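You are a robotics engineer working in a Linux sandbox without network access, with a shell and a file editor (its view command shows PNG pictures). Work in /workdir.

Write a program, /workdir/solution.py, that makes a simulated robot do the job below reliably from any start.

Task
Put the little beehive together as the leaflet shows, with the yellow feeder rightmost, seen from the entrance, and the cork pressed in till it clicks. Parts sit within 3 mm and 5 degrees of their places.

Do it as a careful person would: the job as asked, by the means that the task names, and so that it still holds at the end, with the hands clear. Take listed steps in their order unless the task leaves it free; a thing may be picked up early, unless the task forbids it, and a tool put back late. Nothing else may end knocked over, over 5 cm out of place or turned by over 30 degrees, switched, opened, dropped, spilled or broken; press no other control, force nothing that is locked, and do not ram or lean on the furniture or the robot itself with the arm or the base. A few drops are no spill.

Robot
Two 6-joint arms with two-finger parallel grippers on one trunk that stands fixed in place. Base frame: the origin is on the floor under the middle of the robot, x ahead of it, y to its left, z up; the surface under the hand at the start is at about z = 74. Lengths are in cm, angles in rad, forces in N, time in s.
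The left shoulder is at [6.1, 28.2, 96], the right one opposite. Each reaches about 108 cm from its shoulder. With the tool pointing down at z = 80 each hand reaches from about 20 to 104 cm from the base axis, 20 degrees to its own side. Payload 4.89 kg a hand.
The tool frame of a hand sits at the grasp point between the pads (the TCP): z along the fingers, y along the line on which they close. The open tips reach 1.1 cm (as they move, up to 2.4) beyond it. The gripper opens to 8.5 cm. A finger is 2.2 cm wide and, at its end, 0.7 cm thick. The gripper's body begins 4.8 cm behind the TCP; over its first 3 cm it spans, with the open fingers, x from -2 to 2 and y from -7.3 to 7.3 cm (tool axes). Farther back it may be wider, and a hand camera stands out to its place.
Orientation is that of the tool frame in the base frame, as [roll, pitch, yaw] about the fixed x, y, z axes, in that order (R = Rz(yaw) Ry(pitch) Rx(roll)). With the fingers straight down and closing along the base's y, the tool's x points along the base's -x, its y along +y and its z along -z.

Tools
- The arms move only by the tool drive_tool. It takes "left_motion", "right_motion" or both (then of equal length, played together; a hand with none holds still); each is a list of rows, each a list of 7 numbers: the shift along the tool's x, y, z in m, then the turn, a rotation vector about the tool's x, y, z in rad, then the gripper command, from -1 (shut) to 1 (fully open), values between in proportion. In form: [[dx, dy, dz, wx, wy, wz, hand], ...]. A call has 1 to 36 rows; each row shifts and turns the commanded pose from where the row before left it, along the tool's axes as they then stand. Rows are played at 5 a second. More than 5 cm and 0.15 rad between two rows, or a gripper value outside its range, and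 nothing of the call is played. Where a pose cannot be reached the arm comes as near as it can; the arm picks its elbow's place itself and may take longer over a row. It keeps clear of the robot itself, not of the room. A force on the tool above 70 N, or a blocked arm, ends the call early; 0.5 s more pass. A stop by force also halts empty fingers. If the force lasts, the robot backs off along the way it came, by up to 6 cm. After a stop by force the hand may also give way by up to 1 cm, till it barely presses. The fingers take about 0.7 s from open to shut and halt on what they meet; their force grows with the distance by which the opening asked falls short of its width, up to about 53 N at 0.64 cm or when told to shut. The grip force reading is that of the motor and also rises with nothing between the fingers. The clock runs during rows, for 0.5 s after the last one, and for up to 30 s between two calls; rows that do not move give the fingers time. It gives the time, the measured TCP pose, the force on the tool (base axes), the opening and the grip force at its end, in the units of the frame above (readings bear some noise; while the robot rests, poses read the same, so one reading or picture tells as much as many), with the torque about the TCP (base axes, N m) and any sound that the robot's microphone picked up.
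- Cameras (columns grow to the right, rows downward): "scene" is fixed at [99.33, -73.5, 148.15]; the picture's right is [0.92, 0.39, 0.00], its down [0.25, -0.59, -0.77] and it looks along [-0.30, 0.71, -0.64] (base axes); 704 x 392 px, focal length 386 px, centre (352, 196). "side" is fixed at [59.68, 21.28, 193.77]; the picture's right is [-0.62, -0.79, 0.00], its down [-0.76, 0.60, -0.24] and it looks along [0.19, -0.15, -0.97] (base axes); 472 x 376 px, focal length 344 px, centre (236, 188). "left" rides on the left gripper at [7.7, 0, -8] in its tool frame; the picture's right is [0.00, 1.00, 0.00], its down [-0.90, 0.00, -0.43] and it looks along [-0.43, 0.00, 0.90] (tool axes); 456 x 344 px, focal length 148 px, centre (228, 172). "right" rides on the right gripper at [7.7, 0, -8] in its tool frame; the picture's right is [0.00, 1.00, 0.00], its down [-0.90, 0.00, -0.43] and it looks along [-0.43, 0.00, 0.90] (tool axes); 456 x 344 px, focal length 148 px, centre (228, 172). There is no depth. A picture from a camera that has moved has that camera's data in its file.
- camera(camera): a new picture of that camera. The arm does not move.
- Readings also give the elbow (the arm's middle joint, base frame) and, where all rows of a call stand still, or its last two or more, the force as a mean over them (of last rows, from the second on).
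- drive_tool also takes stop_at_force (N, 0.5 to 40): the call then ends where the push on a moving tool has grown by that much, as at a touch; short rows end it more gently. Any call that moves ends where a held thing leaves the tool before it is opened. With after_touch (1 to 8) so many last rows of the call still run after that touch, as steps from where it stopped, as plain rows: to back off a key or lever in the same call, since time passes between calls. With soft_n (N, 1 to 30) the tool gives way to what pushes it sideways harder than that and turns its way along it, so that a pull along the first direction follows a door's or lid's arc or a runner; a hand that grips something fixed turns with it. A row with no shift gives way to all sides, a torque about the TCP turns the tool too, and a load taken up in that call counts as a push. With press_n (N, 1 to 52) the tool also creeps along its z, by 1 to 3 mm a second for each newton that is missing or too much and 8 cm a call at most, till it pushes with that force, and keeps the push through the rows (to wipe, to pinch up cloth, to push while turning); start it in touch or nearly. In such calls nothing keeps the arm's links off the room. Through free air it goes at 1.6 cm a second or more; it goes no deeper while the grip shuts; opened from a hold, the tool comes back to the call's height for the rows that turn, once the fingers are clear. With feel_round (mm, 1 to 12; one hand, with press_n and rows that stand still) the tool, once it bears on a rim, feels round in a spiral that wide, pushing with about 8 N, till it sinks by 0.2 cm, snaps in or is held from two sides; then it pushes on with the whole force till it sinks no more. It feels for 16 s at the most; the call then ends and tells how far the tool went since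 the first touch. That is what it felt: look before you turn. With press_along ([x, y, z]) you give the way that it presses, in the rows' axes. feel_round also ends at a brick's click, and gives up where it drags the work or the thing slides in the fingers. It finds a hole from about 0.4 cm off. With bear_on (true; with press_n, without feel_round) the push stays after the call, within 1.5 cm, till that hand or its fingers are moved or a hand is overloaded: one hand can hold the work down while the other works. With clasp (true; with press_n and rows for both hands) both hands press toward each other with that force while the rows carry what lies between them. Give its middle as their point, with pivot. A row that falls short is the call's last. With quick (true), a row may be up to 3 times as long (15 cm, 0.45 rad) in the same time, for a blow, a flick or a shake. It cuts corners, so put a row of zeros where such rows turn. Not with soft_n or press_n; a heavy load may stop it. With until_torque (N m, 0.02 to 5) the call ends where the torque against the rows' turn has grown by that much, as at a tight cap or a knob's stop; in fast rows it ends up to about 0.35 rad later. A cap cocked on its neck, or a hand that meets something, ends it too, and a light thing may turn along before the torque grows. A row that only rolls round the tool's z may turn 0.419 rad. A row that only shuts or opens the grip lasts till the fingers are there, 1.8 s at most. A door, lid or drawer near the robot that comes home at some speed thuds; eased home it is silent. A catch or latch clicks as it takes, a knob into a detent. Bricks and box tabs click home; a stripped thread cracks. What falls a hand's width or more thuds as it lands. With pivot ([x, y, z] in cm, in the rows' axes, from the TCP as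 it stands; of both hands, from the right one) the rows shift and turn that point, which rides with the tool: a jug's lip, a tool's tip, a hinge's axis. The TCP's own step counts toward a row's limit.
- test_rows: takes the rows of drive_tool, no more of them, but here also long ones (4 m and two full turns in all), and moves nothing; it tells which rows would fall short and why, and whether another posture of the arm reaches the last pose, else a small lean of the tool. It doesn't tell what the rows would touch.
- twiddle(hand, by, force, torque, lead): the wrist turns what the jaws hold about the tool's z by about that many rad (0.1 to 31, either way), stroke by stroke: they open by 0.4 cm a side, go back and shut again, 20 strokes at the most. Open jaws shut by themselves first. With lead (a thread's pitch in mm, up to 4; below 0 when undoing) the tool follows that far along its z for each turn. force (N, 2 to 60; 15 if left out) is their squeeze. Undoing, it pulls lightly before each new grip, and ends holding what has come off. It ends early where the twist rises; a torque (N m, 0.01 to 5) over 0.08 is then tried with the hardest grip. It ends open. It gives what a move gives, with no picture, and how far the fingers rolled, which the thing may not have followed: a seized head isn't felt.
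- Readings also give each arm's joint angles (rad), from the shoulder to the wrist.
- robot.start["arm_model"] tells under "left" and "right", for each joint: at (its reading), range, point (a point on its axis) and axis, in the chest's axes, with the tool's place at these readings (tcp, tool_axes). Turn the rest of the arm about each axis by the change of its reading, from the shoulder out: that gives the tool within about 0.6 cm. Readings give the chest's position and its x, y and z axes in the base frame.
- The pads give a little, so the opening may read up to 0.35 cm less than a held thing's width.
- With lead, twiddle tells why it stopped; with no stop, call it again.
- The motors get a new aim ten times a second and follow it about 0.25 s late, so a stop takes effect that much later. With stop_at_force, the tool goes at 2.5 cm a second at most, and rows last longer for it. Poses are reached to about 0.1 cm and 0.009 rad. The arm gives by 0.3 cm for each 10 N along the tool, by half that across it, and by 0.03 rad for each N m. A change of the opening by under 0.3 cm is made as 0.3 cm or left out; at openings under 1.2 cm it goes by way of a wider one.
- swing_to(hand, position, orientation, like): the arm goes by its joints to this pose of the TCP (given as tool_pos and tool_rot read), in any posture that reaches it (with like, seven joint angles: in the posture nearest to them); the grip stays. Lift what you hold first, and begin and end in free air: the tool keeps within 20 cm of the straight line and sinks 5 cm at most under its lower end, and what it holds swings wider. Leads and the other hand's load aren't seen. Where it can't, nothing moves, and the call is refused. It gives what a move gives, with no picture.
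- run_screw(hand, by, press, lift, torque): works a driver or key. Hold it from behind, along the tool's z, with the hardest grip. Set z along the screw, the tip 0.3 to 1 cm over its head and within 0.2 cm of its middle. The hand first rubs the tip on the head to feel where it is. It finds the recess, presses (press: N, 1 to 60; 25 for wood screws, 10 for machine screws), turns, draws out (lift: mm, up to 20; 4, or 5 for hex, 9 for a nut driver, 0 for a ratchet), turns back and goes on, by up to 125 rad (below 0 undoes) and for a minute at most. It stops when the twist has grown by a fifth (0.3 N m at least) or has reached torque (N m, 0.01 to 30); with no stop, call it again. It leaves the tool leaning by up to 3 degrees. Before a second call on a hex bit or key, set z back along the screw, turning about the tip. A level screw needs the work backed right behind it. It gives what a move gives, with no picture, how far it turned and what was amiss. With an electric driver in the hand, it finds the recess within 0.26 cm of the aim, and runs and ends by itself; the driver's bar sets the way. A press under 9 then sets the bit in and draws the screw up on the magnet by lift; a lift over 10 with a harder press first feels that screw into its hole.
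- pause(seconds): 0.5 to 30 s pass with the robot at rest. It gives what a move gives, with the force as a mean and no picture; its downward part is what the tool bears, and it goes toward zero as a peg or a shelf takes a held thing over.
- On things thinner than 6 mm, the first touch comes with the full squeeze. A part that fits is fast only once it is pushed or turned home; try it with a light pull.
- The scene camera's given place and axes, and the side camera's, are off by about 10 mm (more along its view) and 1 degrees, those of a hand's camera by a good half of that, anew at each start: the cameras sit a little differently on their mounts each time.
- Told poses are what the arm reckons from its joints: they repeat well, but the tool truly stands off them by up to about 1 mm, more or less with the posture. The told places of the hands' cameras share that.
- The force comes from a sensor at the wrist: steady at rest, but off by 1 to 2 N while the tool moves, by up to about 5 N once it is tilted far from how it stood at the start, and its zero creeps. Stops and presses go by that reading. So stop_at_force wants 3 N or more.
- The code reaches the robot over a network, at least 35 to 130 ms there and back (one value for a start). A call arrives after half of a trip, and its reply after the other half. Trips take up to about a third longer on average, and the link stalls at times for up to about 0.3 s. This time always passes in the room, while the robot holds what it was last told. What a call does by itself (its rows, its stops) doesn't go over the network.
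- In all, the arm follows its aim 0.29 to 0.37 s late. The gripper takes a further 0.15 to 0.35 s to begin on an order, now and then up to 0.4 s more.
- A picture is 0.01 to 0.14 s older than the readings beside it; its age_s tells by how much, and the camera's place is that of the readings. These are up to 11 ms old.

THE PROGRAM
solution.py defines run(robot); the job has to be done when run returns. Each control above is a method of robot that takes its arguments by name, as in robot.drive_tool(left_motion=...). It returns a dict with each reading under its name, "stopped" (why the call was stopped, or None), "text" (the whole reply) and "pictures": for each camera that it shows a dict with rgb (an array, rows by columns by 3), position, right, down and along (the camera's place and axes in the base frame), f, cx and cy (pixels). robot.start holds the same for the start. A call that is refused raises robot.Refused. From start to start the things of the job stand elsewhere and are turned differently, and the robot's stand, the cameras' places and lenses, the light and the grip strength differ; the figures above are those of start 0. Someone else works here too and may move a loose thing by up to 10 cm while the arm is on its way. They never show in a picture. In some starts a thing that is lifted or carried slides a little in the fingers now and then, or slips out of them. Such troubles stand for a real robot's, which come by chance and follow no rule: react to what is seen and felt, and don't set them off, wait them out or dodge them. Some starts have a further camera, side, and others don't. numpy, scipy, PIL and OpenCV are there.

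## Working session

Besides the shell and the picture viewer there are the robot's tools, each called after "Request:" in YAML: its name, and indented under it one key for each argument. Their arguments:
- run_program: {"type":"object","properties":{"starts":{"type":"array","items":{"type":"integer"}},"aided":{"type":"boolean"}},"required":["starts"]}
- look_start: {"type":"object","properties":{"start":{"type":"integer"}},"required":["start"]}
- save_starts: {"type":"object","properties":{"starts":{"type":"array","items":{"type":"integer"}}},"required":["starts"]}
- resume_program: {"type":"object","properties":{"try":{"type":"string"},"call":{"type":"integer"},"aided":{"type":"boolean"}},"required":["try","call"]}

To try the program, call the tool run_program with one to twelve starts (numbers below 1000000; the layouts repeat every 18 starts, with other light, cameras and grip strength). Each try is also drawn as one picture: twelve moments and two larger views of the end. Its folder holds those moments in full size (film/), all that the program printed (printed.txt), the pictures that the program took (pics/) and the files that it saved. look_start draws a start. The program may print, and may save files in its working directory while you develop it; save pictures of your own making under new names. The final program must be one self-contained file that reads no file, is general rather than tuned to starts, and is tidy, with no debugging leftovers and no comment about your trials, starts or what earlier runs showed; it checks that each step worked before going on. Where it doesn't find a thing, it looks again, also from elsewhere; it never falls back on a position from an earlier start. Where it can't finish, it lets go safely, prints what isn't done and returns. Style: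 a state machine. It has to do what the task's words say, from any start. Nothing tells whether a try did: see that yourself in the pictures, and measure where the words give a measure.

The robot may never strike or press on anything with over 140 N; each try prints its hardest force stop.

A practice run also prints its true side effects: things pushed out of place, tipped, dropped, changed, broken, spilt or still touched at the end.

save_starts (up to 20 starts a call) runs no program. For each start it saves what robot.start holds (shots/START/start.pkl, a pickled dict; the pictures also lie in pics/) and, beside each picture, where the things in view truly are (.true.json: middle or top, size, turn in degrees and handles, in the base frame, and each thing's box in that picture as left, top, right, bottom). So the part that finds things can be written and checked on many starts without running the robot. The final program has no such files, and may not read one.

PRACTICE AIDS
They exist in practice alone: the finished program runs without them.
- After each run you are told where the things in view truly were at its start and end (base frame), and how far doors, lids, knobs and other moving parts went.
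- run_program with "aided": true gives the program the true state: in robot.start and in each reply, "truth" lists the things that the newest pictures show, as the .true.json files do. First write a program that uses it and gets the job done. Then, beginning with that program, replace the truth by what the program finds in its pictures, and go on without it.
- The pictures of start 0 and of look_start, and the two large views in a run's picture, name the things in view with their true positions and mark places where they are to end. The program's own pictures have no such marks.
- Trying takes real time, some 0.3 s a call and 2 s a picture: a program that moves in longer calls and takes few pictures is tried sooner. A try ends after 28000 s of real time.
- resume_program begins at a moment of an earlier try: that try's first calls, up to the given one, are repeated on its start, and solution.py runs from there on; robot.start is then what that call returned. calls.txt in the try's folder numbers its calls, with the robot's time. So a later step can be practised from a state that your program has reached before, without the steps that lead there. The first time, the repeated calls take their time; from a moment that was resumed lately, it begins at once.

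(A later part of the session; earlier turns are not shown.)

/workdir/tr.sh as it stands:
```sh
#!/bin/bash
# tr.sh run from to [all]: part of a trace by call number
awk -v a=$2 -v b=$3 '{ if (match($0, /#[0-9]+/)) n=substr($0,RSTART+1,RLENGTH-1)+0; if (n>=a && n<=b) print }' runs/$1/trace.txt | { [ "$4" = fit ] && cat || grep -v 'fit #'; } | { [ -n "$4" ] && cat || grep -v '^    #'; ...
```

```bash
cd /workdir && grep -hE "press_n" runs/011_start{28,0,3}/trace.txt | sed -e 's/.*press_along[^}]*}//' | cut -c1-330;  grep -h heard runs/01*/trace.txt | sed -e 's/.*heard/heard/' | cut -c1-80 | sort | uniq -c;  ./tr.sh 011_start20 120 165 all | cut -c1-150
```

```text
 [79.38, -0.72, 102.19] w 3.0 F [5.3, 0.1, 52.2] T [0.89, -0.43, 0.09] heard: snap
 [82.63, 8.68, 102.15] w 2.99 F [-4.3, -2.1, 51.9] T [0.63, -0.28, 0.01] heard: snap
 [77.46, -0.06, 102.33] w 3.0 F [-7.7, -2.3, 51.9] T [-0.1, -0.21, -0.07] heard: snap
 [77.48, 0.01, 102.14] w 3.0 F [-2.6, -1.2, 50.7] T [-0.23, 0.07, -0.02]
      3 heard: pop, thud
      3 heard: snap
      2 heard: thud
      1 heard: thud stopped in row 12 (left hand): the held thing left the tool; the com
 #120 t200 l rows 2 [78.74, 40.71, 89.87] w 2.77 F [0.0, -0.7, 0.2] T [0.08, 0.01, 0.01]
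 locate deep frame True err [ 0.11 -0.05 0.16] yaw -0.0 tilt 0.2/0
GRASP #121 real 153
 #122 t202 l rows 2 [78.74, 40.71, 89.87] w 2.77 F [0.1, -0.3, 0.1] T [0.04, 0.03, 0.01]
 #123 t204 l rows 9 sf4 [78.85, 40.77, 86.57] w 2.77 F [-0.1, -0.4, 0.7] T [0.03, 0.0, 0.01]
 locate deep frame True err [ 0.1 -0.05 0.08] yaw -0.1 tilt 0.1/0
 #125 t206 l rows 2 [78.85, 40.78, 86.58] w 1.81 F [-0.1, 0.0, 0.9] T [-0.02, 0.02, 0.01]
 #126 t213 l rows 28 sf14 [78.83, 40.8, 98.39] w 1.81 F [0.0, 0.0, -0.3] T [-0.04, 0.02, 0.0]
 hold [ 0.03 -0.05 0.11 -0.13 0.34 -0.04] err [0.06 0.05 0.11] yaw -0.4 tilt 0.1/0
CARRY #127 real 160
 #128 t216 l rows 12 [85.35, 17.74, 101.82] w 0.0 F [0.0, 0.0, 0.2] T [-0.03, 0.02, -0.01] heard: thud  the held thing left the tool; the commanded po
 TROUBLE Trouble('the deep frame left the fingers')
RECOVER #128 real 162
 #129 t218 l rows 2 [85.33, 17.71, 101.82] w 2.81 F [0.0, 0.5, 0.1] T [-0.08, 0.03, 0.0]
SEARCH #129 real 162
 #130 t219 l rows 5 [75.29, 17.77, 96.01] w 2.81 F [-0.5, -0.1, 0.4] T [-0.01, -0.05, -0.01]
 #131 t221 l rows 2 [75.3, 17.77, 95.99] w 8.51 F [-0.1, 0.4, 0.4] T [-0.07, 0.02, -0.03]
 #133 t223 l rows 5 [81.29, 29.76, 95.95] w 8.51 F [-0.7, 0.1, -0.1] T [-0.05, -0.09, -0.02]
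 #135 t225 l rows 8 [81.22, 5.7, 96.11] w 8.51 F [-0.4, 0.4, 0.1] T [-0.08, -0.03, -0.03]
CHOOSE #136 real 167
== deep frame at [ 74.81 42.26 75.7 -0.25 -0.58 159.88] left lean 0 cant 0 Pinch(x=0, y=0, bottom=8.3, heading=0, width=1.8, openings=(3.4, 2.8, 2.2),
APPROACH #136 real 167
 #137 t229 l rows 12 [74.88, 42.26, 89.3] w 8.51 F [-0.7, 0.0, 0.0] T [-0.03, -0.08, 0.0]
 #138 t231 l rows 2 [74.89, 42.26, 89.3] w 3.4 F [-0.1, -0.3, 0.0] T [0.01, -0.01, 0.01]
 locate deep frame True err [-15.99 12.39 5.68] yaw -18.0 tilt 0.3/89
GRASP #139 real 170
 #140 t232 l rows 2 [74.77, 42.19, 89.3] w 3.4 F [-0.2, -0.3, 0.1] T [0.02, -0.03, -0.01]
 #141 t235 l rows 8 sf4 [74.88, 42.18, 86.47] w 3.4 F [0.2, -0.3, 0.8] T [0.02, 0.06, 0.01]
 locate deep frame True err [-16.01 12.41 5.69] yaw -17.9 tilt 0.3/89
 #143 t237 l rows 2 [74.88, 42.18, 86.49] w 1.81 F [-0.1, 0.1, 0.2] T [-0.02, 0.02, 0.01]
 #144 t239 l rows 28 sf14 [74.86, 42.17, 89.64] w 0.0 F [-0.2, -0.1, 0.2] T [-0.02, -0.02, -0.01]  the held thing left the tool; the commanded pose is
 TROUBLE Trouble('the deep frame left the fingers')
RECOVER #144 real 174
 #145 t240 l rows 2 [74.86, 42.18, 89.62] w 3.4 F [0.1, -0.1, 0.2] T [-0.01, 0.02, 0.0]
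 #146 t242 l rows 2 sf14 [74.83, 42.19, 89.96] w 3.4 F [0.0, 0.2, 0.0] T [-0.08, 0.0, -0.01]
SEARCH #146 real 175
 #147 t244 l rows 11 [64.91, 42.16, 95.97] w 3.4 F [-0.5, 0.5, 0.2] T [-0.09, -0.04, -0.03]
 #148 t246 l rows 2 [64.91, 42.15, 95.96] w 8.51 F [-0.6, 0.2, 0.2] T [-0.05, -0.05, -0.02]
 #150 t248 l rows 5 [70.92, 54.15, 95.97] w 8.51 F [-0.6, -0.1, 0.1] T [-0.01, -0.08, 0.01]
 #152 t250 l rows 8 [70.99, 30.14, 95.97] w 8.51 F [-0.6, 0.3, -0.2] T [-0.08, -0.08, -0.02]
 #154 t254 l rows 7 [67.96, 50.01, 96.08] w 8.51 F [0.0, 0.1, -0.1] T [-0.04, 0.01, -0.01]
 #156 t256 l rows 8 [90.03, 49.95, 95.9] w 8.51 F [-0.8, 0.2, 0.1] T [-0.05, -0.09, 0.0]
 #158 t259 l rows 10 [68.02, 30.02, 96.08] w 8.51 F [-0.3, 0.1, -0.3] T [-0.04, -0.03, -0.02]
 #160 t263 l rows 8 [89.92, 29.92, 95.89] w 8.51 F [-1.1, 0.0, -0.3] T [-0.02, -0.14, 0.0]
 #162 t266 l rows 10 [68.02, 10.13, 95.98] w 8.51 F [0.1, 0.2, 0.0] T [-0.05, 0.04, -0.01]
 #164 t268 l rows 8 [89.93, 9.9, 95.99] w 8.51 F [-0.6, 0.3, 0.1] T [-0.08, -0.05, -0.02]
```

```bash
cd /workdir && ./tr.sh 011_start0 184 188 fit | tail -12 | cut -c1-140; ./tr.sh 011_start0 378 381 fit | tail -6| cut -c1-140;  ./tr.sh 011_start3 232 236 fit | tail -12| cut -c1-140; for r in 0 28 3; do grep -c 'lower -0.5 \[' runs/011_start$r/trace.txt; grep -c CHECKED runs/011_start$r/trace.txt; done
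```

```text
 hive [ 83.42 9.8 74.08 0.01 0.01 -84.35] err [0.02 0.1 0.13] yaw -0.3 tilt 0.0/0
 #187 t311 l rows 3 [77.0, 9.16, 94.51] w 1.21 F [-0.2, 0.0, -2.2] T [-0.01, 0.01, 0.01]
SEAT #187 real 243
 fit #188 n1 match 0.63 3 moved [-0.01 -0.01 0. -0.3 0.05 -0.13]
 fit #188 n1 match 0.63 12 moved [-0.01 -0.01 0. -0.3 0.04 -0.13]
 fit #188 n1 match 0.63 12 moved [-0.01 -0.01 0. -0.3 0.04 -0.13]
 hold [-0.02 0.05 0.06 0.5 0.54 0.08] err [0. 0. 0.12] yaw -0.2 tilt 0.4/0
 fit #188 n1 match 0.00 3 moved [0. 0. 0. 0. 0. 0.]
 fit #188 n1 match 0.00 12 moved [0. 0. 0. 0. 0. 0.]
 TROUBLE Trouble("the hive isn't seen where it stood")
RECOVER #188 real 244
CARRY #188 real 244
 fit #381 n2 match 0.26 12 moved [-0.2 0.94 -0. -0. 0. 0.03]
 TROUBLE Trouble("the hive isn't seen where it stood")
RECOVER #381 real 449
CHOOSE #381 real 449
== inner cover at [ 83.4 9.81 98.68 0. 0. -84.61] left lean 0 cant 0 Pinch(x=-8.2, y=0, bottom=1.3, heading=0, width=1.2, openings=(3.0, 2.0
APPROACH #381 real 449
 #233 t429 r rows 2 sf5.0 [78.09, -8.34, 101.34] w 1.2 F [-0.5, 0.1, -1.7] T [-0.21, -0.07, 0.01]
 #234 t431 r rows 5 sf5.0 [78.01, -8.39, 99.8] w 1.2 F [-0.4, 0.4, -2.0] T [-0.25, -0.07, 0.0]
 #235 t433 r rows 9 sf5.0 [78.03, -8.36, 98.85] w 1.2 F [-0.5, -0.4, -0.9] T [-0.1, -0.07, 0.01]  TOUCH
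 lower -0.5 [0. 0.] -> 0.06
 fit #236 n1 match 0.49 3 moved [ 0.01 -0. 0.05 -0.23 -0.24 -0.09]
 fit #236 n1 match 0.49 12 moved [ 0.01 -0. 0.05 -0.22 -0.25 -0.1 ]
 fit #236 n1 match 0.49 12 moved [ 0.02 -0. 0.06 -0.23 -0.27 -0.09]
 hold [ 0.06 0.04 -0.02 0.41 -0.13 0.03] err [-0.05 0.07 0.06] yaw 0.0 tilt 0.3/0
 fit #236 n1 match 0.54 3 moved [ 0.03 -0.01 0.01 0.03 -0. 0.1 ]
 fit #236 n1 match 0.53 12 moved [ 0. -0.03 0.04 0.02 -0.01 0.15]
 TROUBLE Trouble("the hive isn't seen where it stood")
RECOVER #236 real 379
16
13
15
13
14
13
```

```bash
cd /workdir && wc src/*.py dev/debug.py && ls runs | tail -20
```

```text
   93   336  2461 src/a_head.py
  119   753  6363 src/b_solids.py
   46   356  2591 src/c_gripper.py
  226  1406 11606 src/d_view.py
  171  1109  8312 src/e_parts.py
  234  1450 11660 src/f_search.py
  128   861  7203 src/g_arm.py
  249  1582 13590 src/h_plan.py
  143   729  6709 src/i_hand.py
  349  1814 16890 src/j_machine.py
   76   601  5234 dev/debug.py
 1834 10997 92619 total
006_start23
006_start24
006_start25
006_start27
006_start28
006_start29
006_start32
006_start33
007_start1
008_start0
008_start20
008_start28
009_start20
010_start0
010_start20
010_start28
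011_start0
011_start20
011_start28
011_start3
```

```bash
cd /workdir && cat src/i_hand.py src/j_machine.py
```

```text
# ---------------------------------------------------------------------------------------- hands

ROWS_A_CALL = 36
ROW_TURN = 0.13


class Trouble(Exception):
    """Something went otherwise than planned."""


def evenly(path, step):
    """Poses along a path that lie no more than a step and a row's turn apart."""
    spans = [max(distance / step, angle / ROW_TURN) + 1e-6 for distance, angle in map(apart, path, path[1:])]
    ends = np.r_[0, np.cumsum(spans)]
    places = np.interp(np.linspace(0, ends[-1], int(ends[-1]) + 2)[1:], ends, np.arange(len(path)))
    before = np.minimum(places.astype(int), len(path) - 2)
    return [blend(path[index], path[index + 1], place - index) for place, index in zip(places, before)]


class Hand:
    """Drives one arm with its gripper, and takes its camera's pictures."""

    def __init__(self, robot, name):
        self.robot, self.name, self.reading = robot, name, robot.start
        self.arm = Arm(robot.start, name)
        self.rest = tool_down(*self.arm.base[:2] * [1, 1.1] + [50, 0], TABLE_HEIGHT + 34)
        self.mount_error = np.eye(4)
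        self.opening = FULL_OPENING     # as last asked
        self.held = None                # the thing in the fingers
        self.hold = None                # its pose in the tool frame
        self.trail = []                 # the last route, by which it can back out
        self.clicked = False            # whether a click was heard since it last took something

    def read(self, quantity):
        return np.array(self.reading[f"{self.name}_{quantity}"], float)

    @property
    def pose(self):
        return pose_of(self.read("tool_pos"), Rotation.from_euler("xyz", self.read("tool_rot")).as_matrix().T)

    @property
    def width(self):
        return float(np.clip(self.read("width"), 0, FULL_OPENING))

    @property
    def body(self):
        return body_points(max(self.width, self.opening), self.held and (self.held.kind.model, self.hold))

    def play(self, steps, **options):
        """One call of drive_tool, with a row for each of these changes of pose; True if a touch ended it."""
        command = 2 * self.opening / FULL_OPENING - 1
        rows = [[*map(float, step[:3, 3] / 100), *map(float, rotation_vector(step)), command] for step in steps]
        self.reading = self.robot.drive_tool(**{f"{self.name}_motion": rows}, **options)
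        stopped = self.reading["stopped"]
        self.clicked |= "click" in self.reading["text"]
        if self.held:
            self.held.pose = self.pose @ self.hold
            if self.width < 0.6 or "left the tool" in (stopped or ""):
                raise Trouble(f"the {self.held.kind.name} left the fingers")
        if stopped and "as much as was asked" not in stopped:
            raise Trouble(stopped)
        return bool(stopped)

    def follow(self, poses, step=3.5, **options):
        """Moves along the poses and comes to rest; True if a touch ended the move."""
        while poses:
            path = evenly([self.pose] + poses, step)
            path, poses = [self.pose] + path[:ROWS_A_CALL - 1], path[ROWS_A_CALL - 1:]
            steps = [inverse(a) @ b for a, b in zip(path, path[1:])]
            if self.play(steps + [np.eye(4)] * (not poses), **options):
                return True
            distance, angle = apart(self.pose, path[-1])
            if distance > 1 or angle > 0.08:
                raise Trouble(f"the {self.name} arm fell short of its pose")
        return False

    def feel(self, pose, force=5.0, step=0.45):
        """Goes straight toward the pose until it touches something; True if it did."""
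        return self.follow([pose], step, stop_at_force=force)

    def rise(self, skyline):
        """Goes straight up until the hand and what it holds are over all that stands round them."""
        lacking = skyline.lacking(self.arm, self.body, self.pose[None])[0]
        if lacking > 0.2 and self.feel(raised(self.pose, lacking), force=14):
            raise Trouble(f"the {self.name} hand is caught")

    def travel(self, goal, skyline):
        """Goes over all that stands in the way, to the goal or as near above it as is free."""
        back = []
        while not (way := route(self.arm, skyline, self.body, ([self.pose] + back)[-1], goal)):
            if self.held or len(back) == len(self.trail):
                raise Trouble(f"there is no way for the {self.name} arm")
            back.append(self.trail[-1 - len(back)])
        self.follow(back, step=2)
        if way[0][2, 3] > self.pose[2, 3] + 0.3:
            self.follow(way[:1], step=2)
        self.trail = way
        self.follow(way[1:])

    def push_down(self, force, **options):
        self.play([np.eye(4)] * 15, press_n=force, press_along=[*map(float, -UP @ self.pose[:3, :3])], **options)

    def set_opening(self, opening):
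        if opening != self.opening:
            self.opening = opening
            self.play([np.eye(4)] * 2)

    def take(self, thing, hold):
        self.held, self.hold, self.clicked = thing, hold, False

    def let_go(self, opening):
        self.held = None
        self.set_opening(opening)

    def picture(self):
        return self.robot.camera(camera=self.name)["pictures"][self.name]

    def view_of(self, picture, opening):
        clear = clear_of_gripper(picture, CAMERA_MOUNT @ self.mount_error, opening)
        return View(picture, camera_pose(picture) @ self.mount_error, clear)

    def look(self):
        return self.view_of(self.picture(), self.width)

    def vantage(self, near, points, skyline, solids):
        """A pose beside this one, and turned as it is, from which the camera sees most of the points."""
        offsets = [(reach * np.cos(angle), reach * np.sin(angle), 0) for reach in (6, 12, 18)
                   for angle in np.arange(12) * np.pi / 6]
        poses = np.array([shift(*offset) @ near for offset in offsets])
        poses[:, 2, 3] += skyline.lacking(self.arm, self.body, poses)
        points = points[np.random.default_rng(0).permutation(len(points))[:150]]
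        blank = self.view_of(self.robot.start["pictures"][self.name], self.width)
        scores = []
        for pose, strain in zip(poses, self.arm.strain(poses)):
            blank.pose = pose @ CAMERA_MOUNT
            sight = points[blank.sees(blank.project(points))] - blank.eye
            distances = np.linalg.norm(sight, axis=1)
            held = [(self.held.kind.model, pose @ self.hold)] if self.held else []
            seen = cast(held + solids, blank.eye, unit(sight))[0] > distances - 0.1
            scores.append((1 / np.maximum(distances[seen], 14)).sum() / (1 + strain / 4) + 1e-3 * np.isfinite(strain))
        return poses[np.argmax(scores)]


# -------------------------------------------------------------------------------- state machine

TOUR = ((72, 8, 0.0), (88, 8, 0.2), (88, 56, 0.2), (72, 56, 0.0))    # x, y and lean of the left hand's viewpoints
SURE_SCORE, FAIR_SCORE = 0.95, 0.8
GOOD_MATCH, LEAST_MATCH = 0.55, 0.35
MOST_ATTEMPTS = 12      # at one step
SEAT_FORCE, CORK_FORCE = 5.0, 52.0
NUDGES = 0.14 * np.array([(0, 0), (1, 0), (-1, 0), (0, 1), (0, -1), (2, 0), (-2, 0), (1, 1), (-1, -1), (1, -1),
                          (-1, 1), (0, 2), (0, -2), (3, 0), (-3, 0)])     # along and across a part that won't go in


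class State(enum.Enum):
    SURVEY = enum.auto()        # look over the table and find the parts
    SEARCH = enum.auto()        # look again, from elsewhere, for what is missing
    CHOOSE = enum.auto()        # choose the next part, hand, grasp and goal
    APPROACH = enum.auto()      # go over the part and see where it stands now
    GRASP = enum.auto()
    CARRY = enum.auto()
    SEAT = enum.auto()          # lower the part into its place in the hive
    SET_DOWN = enum.auto()      # lower it onto the table
    PRESS = enum.auto()         # push the cork home
    CHECK = enum.auto()         # see whether the part sits where it should
    RECOVER = enum.auto()       # take stock after trouble
    FINISH = enum.auto()
    DONE = enum.auto()


def levelled(thing):
    """The thing's pose, set upright on its support if it is nearly so, and the leeway for fitting it from there."""
    height = thing.pose[2, 3] - TABLE_HEIGHT
    level = min(thing.kind.levels, key=lambda each: abs(each - height))
    if abs(level - height) > 0.45 or tilt_of(thing.pose) > 0.08:
        return thing.pose, (0.2, 0.2, 0.1, 0.02, 0.02, 0.03)
    return upright(*thing.pose[:2, 3], TABLE_HEIGHT + level, yaw_of(thing.pose)), (0.3, 0.3, 0.08, 0.005, 0.005, 0.04)


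def misfit(thing, goal):
    """How far the thing's middle is off its goal sideways, and by how much it stands proud where it is highest."""
    off = thing.points - carried(goal, thing.kind.model.points)
    return np.linalg.norm(off[:, :2].mean(axis=0)), off[:, 2].max()


class Builder:
    """Builds the hive.  Each state is a method that returns the next state."""

    def __init__(self, robot):
        self.hands = [Hand(robot, name) for name in HANDS]
        self.scene = Scene()
        self.planner = Planner([hand.arm for hand in self.hands], self.scene)
        self.site = None        # where the hive is to stand
        self.plan = None
        self.attempts = 0       # since the hive last grew
        self.problem = None

    def run(self):
        state = State.SURVEY
        while state is not State.DONE:
            try:
                state = getattr(self, state.name.lower())()
            except (Trouble, self.hands[0].robot.Refused) as trouble:
                self.problem, self.attempts = str(trouble), self.attempts + 1
                state = State.DONE if state is State.FINISH else State.RECOVER

    @property
    def hand(self):
        return self.hands[self.plan.side]

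    @property
    def goal(self):
        return self.plan.goal if self.plan.place is None else self.scene.floor.pose @ self.plan.place

    @property
    def skyline(self):
        return Skyline(self.scene.without(*(hand.held for hand in self.hands)))

    def missing(self):
        return [kind for kind, count in INVENTORY.items() if kind.pinches and len(self.scene.all(kind)) < count]

    def take_turn(self, hand):
        """Sends the other hand out of this one's way."""
        for other in self.hands:
            if other is not hand and apart(other.pose, other.rest)[0] > 2:
                other.travel(other.rest, self.skyline)

    # ---- seeing

    def relocate(self, members, views, guess, tight):
        """Fits things that move as one, each with its place in the first one's frame; False if they aren't seen.

        Where they aren't near the guess, somebody may have moved them: they are then sought round about.
        """
        lead = members[0][0]
        group = [(thing.kind.model, place) for thing, place in members
                 if place[2, 3] + thing.kind.model.high[2] > lead.kind.model.high[2] - 9]
        others = self.scene.solids(*(thing for thing, _ in members), *(hand.held for hand in self.hands))
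        wide = (0.8, 0.8, *tight[2:5], 0.1)
        found = track(views, group, guess, others, tight, (wide, 0.1))
        if found.match < GOOD_MATCH:
            x, y, z = guess[:3, 3]
            kind = lead.kind if lead.place is None else dataclasses.replace(lead.kind, levels=(z - TABLE_HEIGHT,))
            twins = [twin.solid for twin in self.scene.all(lead.kind) if twin is not lead]
            for _, pose in self.scene.sightings(views, kind, (x - 14, x + 14, y - 14, y + 14), 1, others)[:2]:
                pose = min(alike_poses(kind, pose), key=lambda each: apart(each, guess)[1])
                other = fit(views, group, pose, others, wide, (5, 2))
                if other.match > max(found.match + 0.1, GOOD_MATCH) and not crowds(kind, other.pose, twins):
                    found = other
        if found.match < LEAST_MATCH or found.match + paint_match(views, lead.kind.model, found.pose, others) < 0.7:
            return False
        for thing, place in members:
            thing.pose = found.pose @ place
        return True

    def locate(self, thing, views):
        """Updates a loose thing's pose from close views; False if they don't show it."""
        for rack in self.scene.all(RACK_OF.get(thing.kind)):
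            frames = self.scene.racked(rack)
            if thing in dict(frames) and self.relocate([(rack, np.eye(4))] + frames, views, *levelled(rack)):
                return self.relocate([(thing, np.eye(4))], views, thing.pose, (0.05, 0.05, 0.05, 0.005, 0.01, 0.01))
        return self.relocate([(thing, np.eye(4))], views, *levelled(thing))

    def locate_hive(self, views, give=0.1):
        """Updates the hive's pose from close views; it is expected to be off by about give."""
        floor = self.scene.floor
        hive = sorted(self.scene.hive, key=lambda thing: (thing.kind not in TIERS, -thing.place[2, 3]))
        height = np.clip(floor.pose[2, 3], TABLE_HEIGHT - 0.15, TABLE_HEIGHT + 0.15)
        guess = upright(*floor.pose[:2, 3], height, yaw_of(floor.pose)) @ hive[0].place
        members = [(thing, inverse(hive[0].place) @ thing.place) for thing in hive]
        if not self.relocate(members, views, guess, (give, give, give / 3, 0.001, 0.001, give / 10)):
            raise Trouble("the hive isn't seen where it stood")
        if apart(guess, hive[0].pose)[0] > 2 and len(hive) == 1:
            self.site = floor.place = None
            raise Trouble("the floor has been moved")

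    def look_holding(self):
        """Takes a picture, and sees in it how the part now sits in the fingers: it may have slid."""
        hand, thing, view = self.hand, self.hand.held, self.hand.look()
        give = (0.1, 0.1, 0.1, 0.01, 0.01, 0.01) if thing.kind in TIERS else (0.02, 0.02, 0.03, 0.002, 0.002, 0.003)
        found = track([view], [(thing.kind.model, np.eye(4))], thing.pose, self.scene.solids(thing), give,
                      ((*give[:2], 1.0, *give[3:]), 0.08), ((1.0, 1.0, 1.0, *give[3:]), 0.25))
        if found.match < LEAST_MATCH:
            raise Trouble(f"the {thing.kind.name} isn't seen in the fingers")
        thing.pose, hand.hold = found.pose, inverse(hand.pose) @ found.pose
        view.carrying = [thing.solid]
        return view

    def line_up(self, give=0.1):
        self.locate_hive([self.look_holding()], give)

    def go_beside(self, pose, things):
        """Brings the hand to a place beside this pose from which it has a good view of the things' top."""
        points = np.vstack([thing.points for thing in things])
        points = points[points[:, 2] > points[:, 2].max() - 3]
        solids = [thing.solid for thing in self.scene.hive]
        self.hand.travel(self.hand.vantage(pose, points, self.skyline, solids), self.skyline)

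    # ---- states

    def survey(self):
        views = []
        for hand, offset in zip(self.hands, (0, -64)):
            hand.set_opening(FULL_OPENING)
            pictures = [hand.picture()]
            self.take_turn(hand)
            for x, y, lean in TOUR if offset == 0 else TOUR[::-1]:
                hand.follow([tool_down(x, y + offset, TABLE_HEIGHT + 26.5, 0, lean)], step=4.5)
                pictures.append(hand.picture())
            hand.mount_error = mount_error(pictures)[0]
            views += [hand.view_of(picture, FULL_OPENING) for picture in pictures]
        for kind, count in INVENTORY.items():
            self.scene.discover(views, kind, count, SURE_SCORE if kind.pinches else FAIR_SCORE)
        return State.SEARCH if self.missing() else State.CHOOSE

    def search(self):
        x, y = self.plan.thing.pose[:2, 3] if self.plan else (80, 0)
        spots = [(x - 10, y), (x - 4, y + 12), (x - 4, y - 12)]
        spots += [(x, y) for y in (50, 30, 10, -10, -30, -50) for x in (68, 90)]
        views = []
        for number, (x, y) in enumerate(spots):
            hand = self.hands[int(y < 0)]
            poses = np.array([tool_down(x - back, y, TABLE_HEIGHT + 22, 0, 0.25) for back in range(0, 40, 4)])
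            poses[:, 2, 3] += self.skyline.lacking(hand.arm, hand.body, poses)
            self.take_turn(hand)
            with contextlib.suppress(Trouble):
                hand.travel(poses[np.argmin(hand.arm.strain(poses))], self.skyline)
            hand.set_opening(FULL_OPENING)
            views.append(hand.look())
            for kind in self.missing() if number % 3 == 2 else ():
                self.scene.discover(views, kind, INVENTORY[kind], SURE_SCORE if number < len(spots) - 1 else FAIR_SCORE)
            if not self.missing():
                return State.CHOOSE
        self.problem = "not found: " + ", ".join(kind.name for kind in self.missing())
        return State.FINISH

    def choose(self):
        if len(self.scene.hive) > len(STEPS) or self.attempts > MOST_ATTEMPTS:
            return State.FINISH
        if self.site is None:
            self.scene.surface = Skyline.covered(np.vstack([thing.points for thing in self.scene.things]))
            self.site = self.planner.site()
        floor = self.scene.floor
        if floor.place is None and same_place(FLOOR, floor.pose, self.site, 1.5):
            floor.place = np.eye(4)
        plan = self.planner.next_move(self.site)
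        if plan is None:
            self.problem = "no grasp and no way were found for the next part"
            return State.FINISH
        self.plan, self.attempts = plan, self.attempts + 1
        return State.APPROACH

    def approach(self):
        hand, thing, planned = self.hand, self.plan.thing, self.plan.thing.pose
        self.take_turn(hand)
        hand.travel(raised(thing.pose @ self.plan.taking, 3), self.skyline)
        hand.set_opening(self.plan.opening)
        if not self.locate(thing, [hand.look()]):
            self.scene.things.remove(thing)
            return State.SEARCH
        return State.GRASP if same_place(thing.kind, planned, thing.pose, 1.0) else State.CHOOSE

    def grasp(self):
        hand, plan, thing = self.hand, self.plan, self.plan.thing
        above, aim = hand.pose, thing.pose @ plan.taking
        hand.follow([raised(aim, above[2, 3] - aim[2, 3])])
        touched = hand.feel(aim, force=4) and hand.pose[2, 3] > aim[2, 3] + 0.3
        if touched or not self.locate(thing, [hand.look()]) or apart(aim, thing.pose @ plan.taking)[0] > 0.7:
            raise Trouble(f"the {thing.kind.name} wasn't between the fingers")
        if apart(hand.pose, thing.pose @ plan.taking)[0] > 0.2:
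            hand.feel(thing.pose @ plan.taking, force=4)
        off = inverse(hand.pose) @ thing.pose @ plan.taking
        hand.set_opening(0)
        if abs(hand.width - plan.pinch.width + 0.1) > 0.35:
            raise Trouble(f"the fingers didn't shut on the {thing.kind.name}")
        hand.take(thing, shift(off[0, 3], 0, off[2, 3]) @ turn(y=rotation_vector(off)[1]) @ inverse(plan.grasp))
        hand.rise(self.skyline)
        self.look_holding()
        return State.CARRY

    def carry(self):
        hand = self.hand
        if self.plan.place is not None:
            self.go_beside(self.goal @ inverse(hand.hold), self.scene.hive)
            self.line_up(give=0.3)
        hand.travel(self.goal @ inverse(hand.hold), self.skyline)
        return State.SET_DOWN if self.plan.place is None else State.PRESS if hand.held.kind is CORK else State.SEAT

    def lower(self, height, nudge=(0, 0)):
        """Brings the held part over its goal, and down to this height over it or to a touch."""
        hand = self.hand
        aim = self.goal @ shift(*nudge) @ inverse(hand.hold)
        hand.feel(raised(aim, hand.pose[2, 3] - aim[2, 3]), SEAT_FORCE)
        slow = max(height, 1.0)
        if (hand.pose[2, 3] < aim[2, 3] + slow + 0.3 or not hand.feel(raised(aim, slow), SEAT_FORCE)) and height < slow:
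            hand.feel(raised(aim, height), SEAT_FORCE, step=0.2)

    def release(self):
        self.hand.let_go(self.plan.release)
        self.hand.feel(raised(self.hand.pose, 3), force=8)

    def seat(self):
        hand, thing = self.hand, self.plan.thing
        self.line_up()
        if thing.kind in RACK_OF:
            self.lower(2.8)
            self.line_up()
        around = list(NUDGES[:, ::-1] if thing.kind in RACK_OF else NUDGES)
        nudges, lowest = around.copy(), np.inf
        while nudges:
            nudge = nudges.pop(0)
            self.lower(-0.5, nudge)
            self.line_up()
            proud = misfit(thing, self.goal)[1]
            if proud < 0.3:
                self.release()
                return State.CHECK
            if proud < lowest - 0.5:
                nudges, lowest = [nudge + each for each in around[1:]], proud
            hand.feel(raised(hand.pose, 0.9), force=14)
            self.line_up()
        raise Trouble(f"the {thing.kind.name} doesn't go into its place")

    def set_down(self):
        hand, thing = self.hand, self.plan.thing
        self.look_holding()
        self.lower(-0.5)
        if misfit(thing, self.goal)[1] > 1.2:
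            raise Trouble(f"something is in the way of the {thing.kind.name}")
        self.release()
        if not self.locate(thing, [hand.look()]):
            self.scene.things.remove(thing)
        return State.SEARCH if self.missing() else State.CHOOSE

    def press(self):
        hand = self.hand
        self.line_up()
        self.lower(-0.5)
        hand.push_down(CORK_FORCE)
        self.release()
        if not hand.clicked:
            hand.set_opening(0)
            hand.feel(raised(self.goal @ self.plan.grasp, -0.5), force=4, step=0.3)
            hand.push_down(CORK_FORCE)
            hand.follow([raised(hand.pose, 3)], step=1)
        return State.CHECK

    def check(self):
        hand, thing = self.hand, self.plan.thing
        thing.pose, views = self.goal, [hand.look()]
        self.go_beside(raised(hand.pose, 2), [thing])
        views.append(hand.look())
        self.locate_hive(views)
        found = track(views, [(thing.kind.model, np.eye(4))], self.goal, self.scene.solids(thing),
                      (0.08, 0.08, 0.04, 0.004, 0.004, 0.01), ((0.6, 0.6, 1.0, 0.08, 0.08, 0.06), 0.13))
        thing.pose = found.pose
        aside, proud = misfit(thing, self.goal)
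        if found.match > LEAST_MATCH and aside < 0.5 and proud < 0.4:
            thing.pose, thing.place, self.attempts = self.goal, self.plan.place, 0
        return State.CHOOSE

    def recover(self):
        if self.plan is None or self.attempts > MOST_ATTEMPTS:
            return State.FINISH
        hand, thing = self.hand, self.plan.thing
        self.planner.failed.append((thing, self.plan.number))
        if hand.held and hand.width > 0.6:
            hand.rise(self.skyline)
            self.plan = self.planner.put_down(self.plan, self.scene.floor.pose if self.site is None else self.site) or self.plan
            return State.CARRY
        if hand.held:
            self.scene.things.remove(thing)
        hand.let_go(self.plan.opening)
        hand.rise(self.skyline)
        return State.SEARCH if self.missing() else State.CHOOSE

    def finish(self):
        left = [kind.name for kind, _ in STEPS[max(len(self.scene.hive) - 1, 0):]]
        print(f"Not done ({self.problem}): {', '.join(left)}" if left else "The hive is built.")
        for hand in self.hands:
            if hand.held:
                hand.feel(raised(hand.pose, TABLE_HEIGHT - 0.5 - hand.held.points[:, 2].min()), SEAT_FORCE)
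                hand.let_go(self.plan.release)
            hand.rise(self.skyline)
            hand.travel(hand.rest, self.skyline)
        return State.DONE


def run(robot):
    Builder(robot).run()
```

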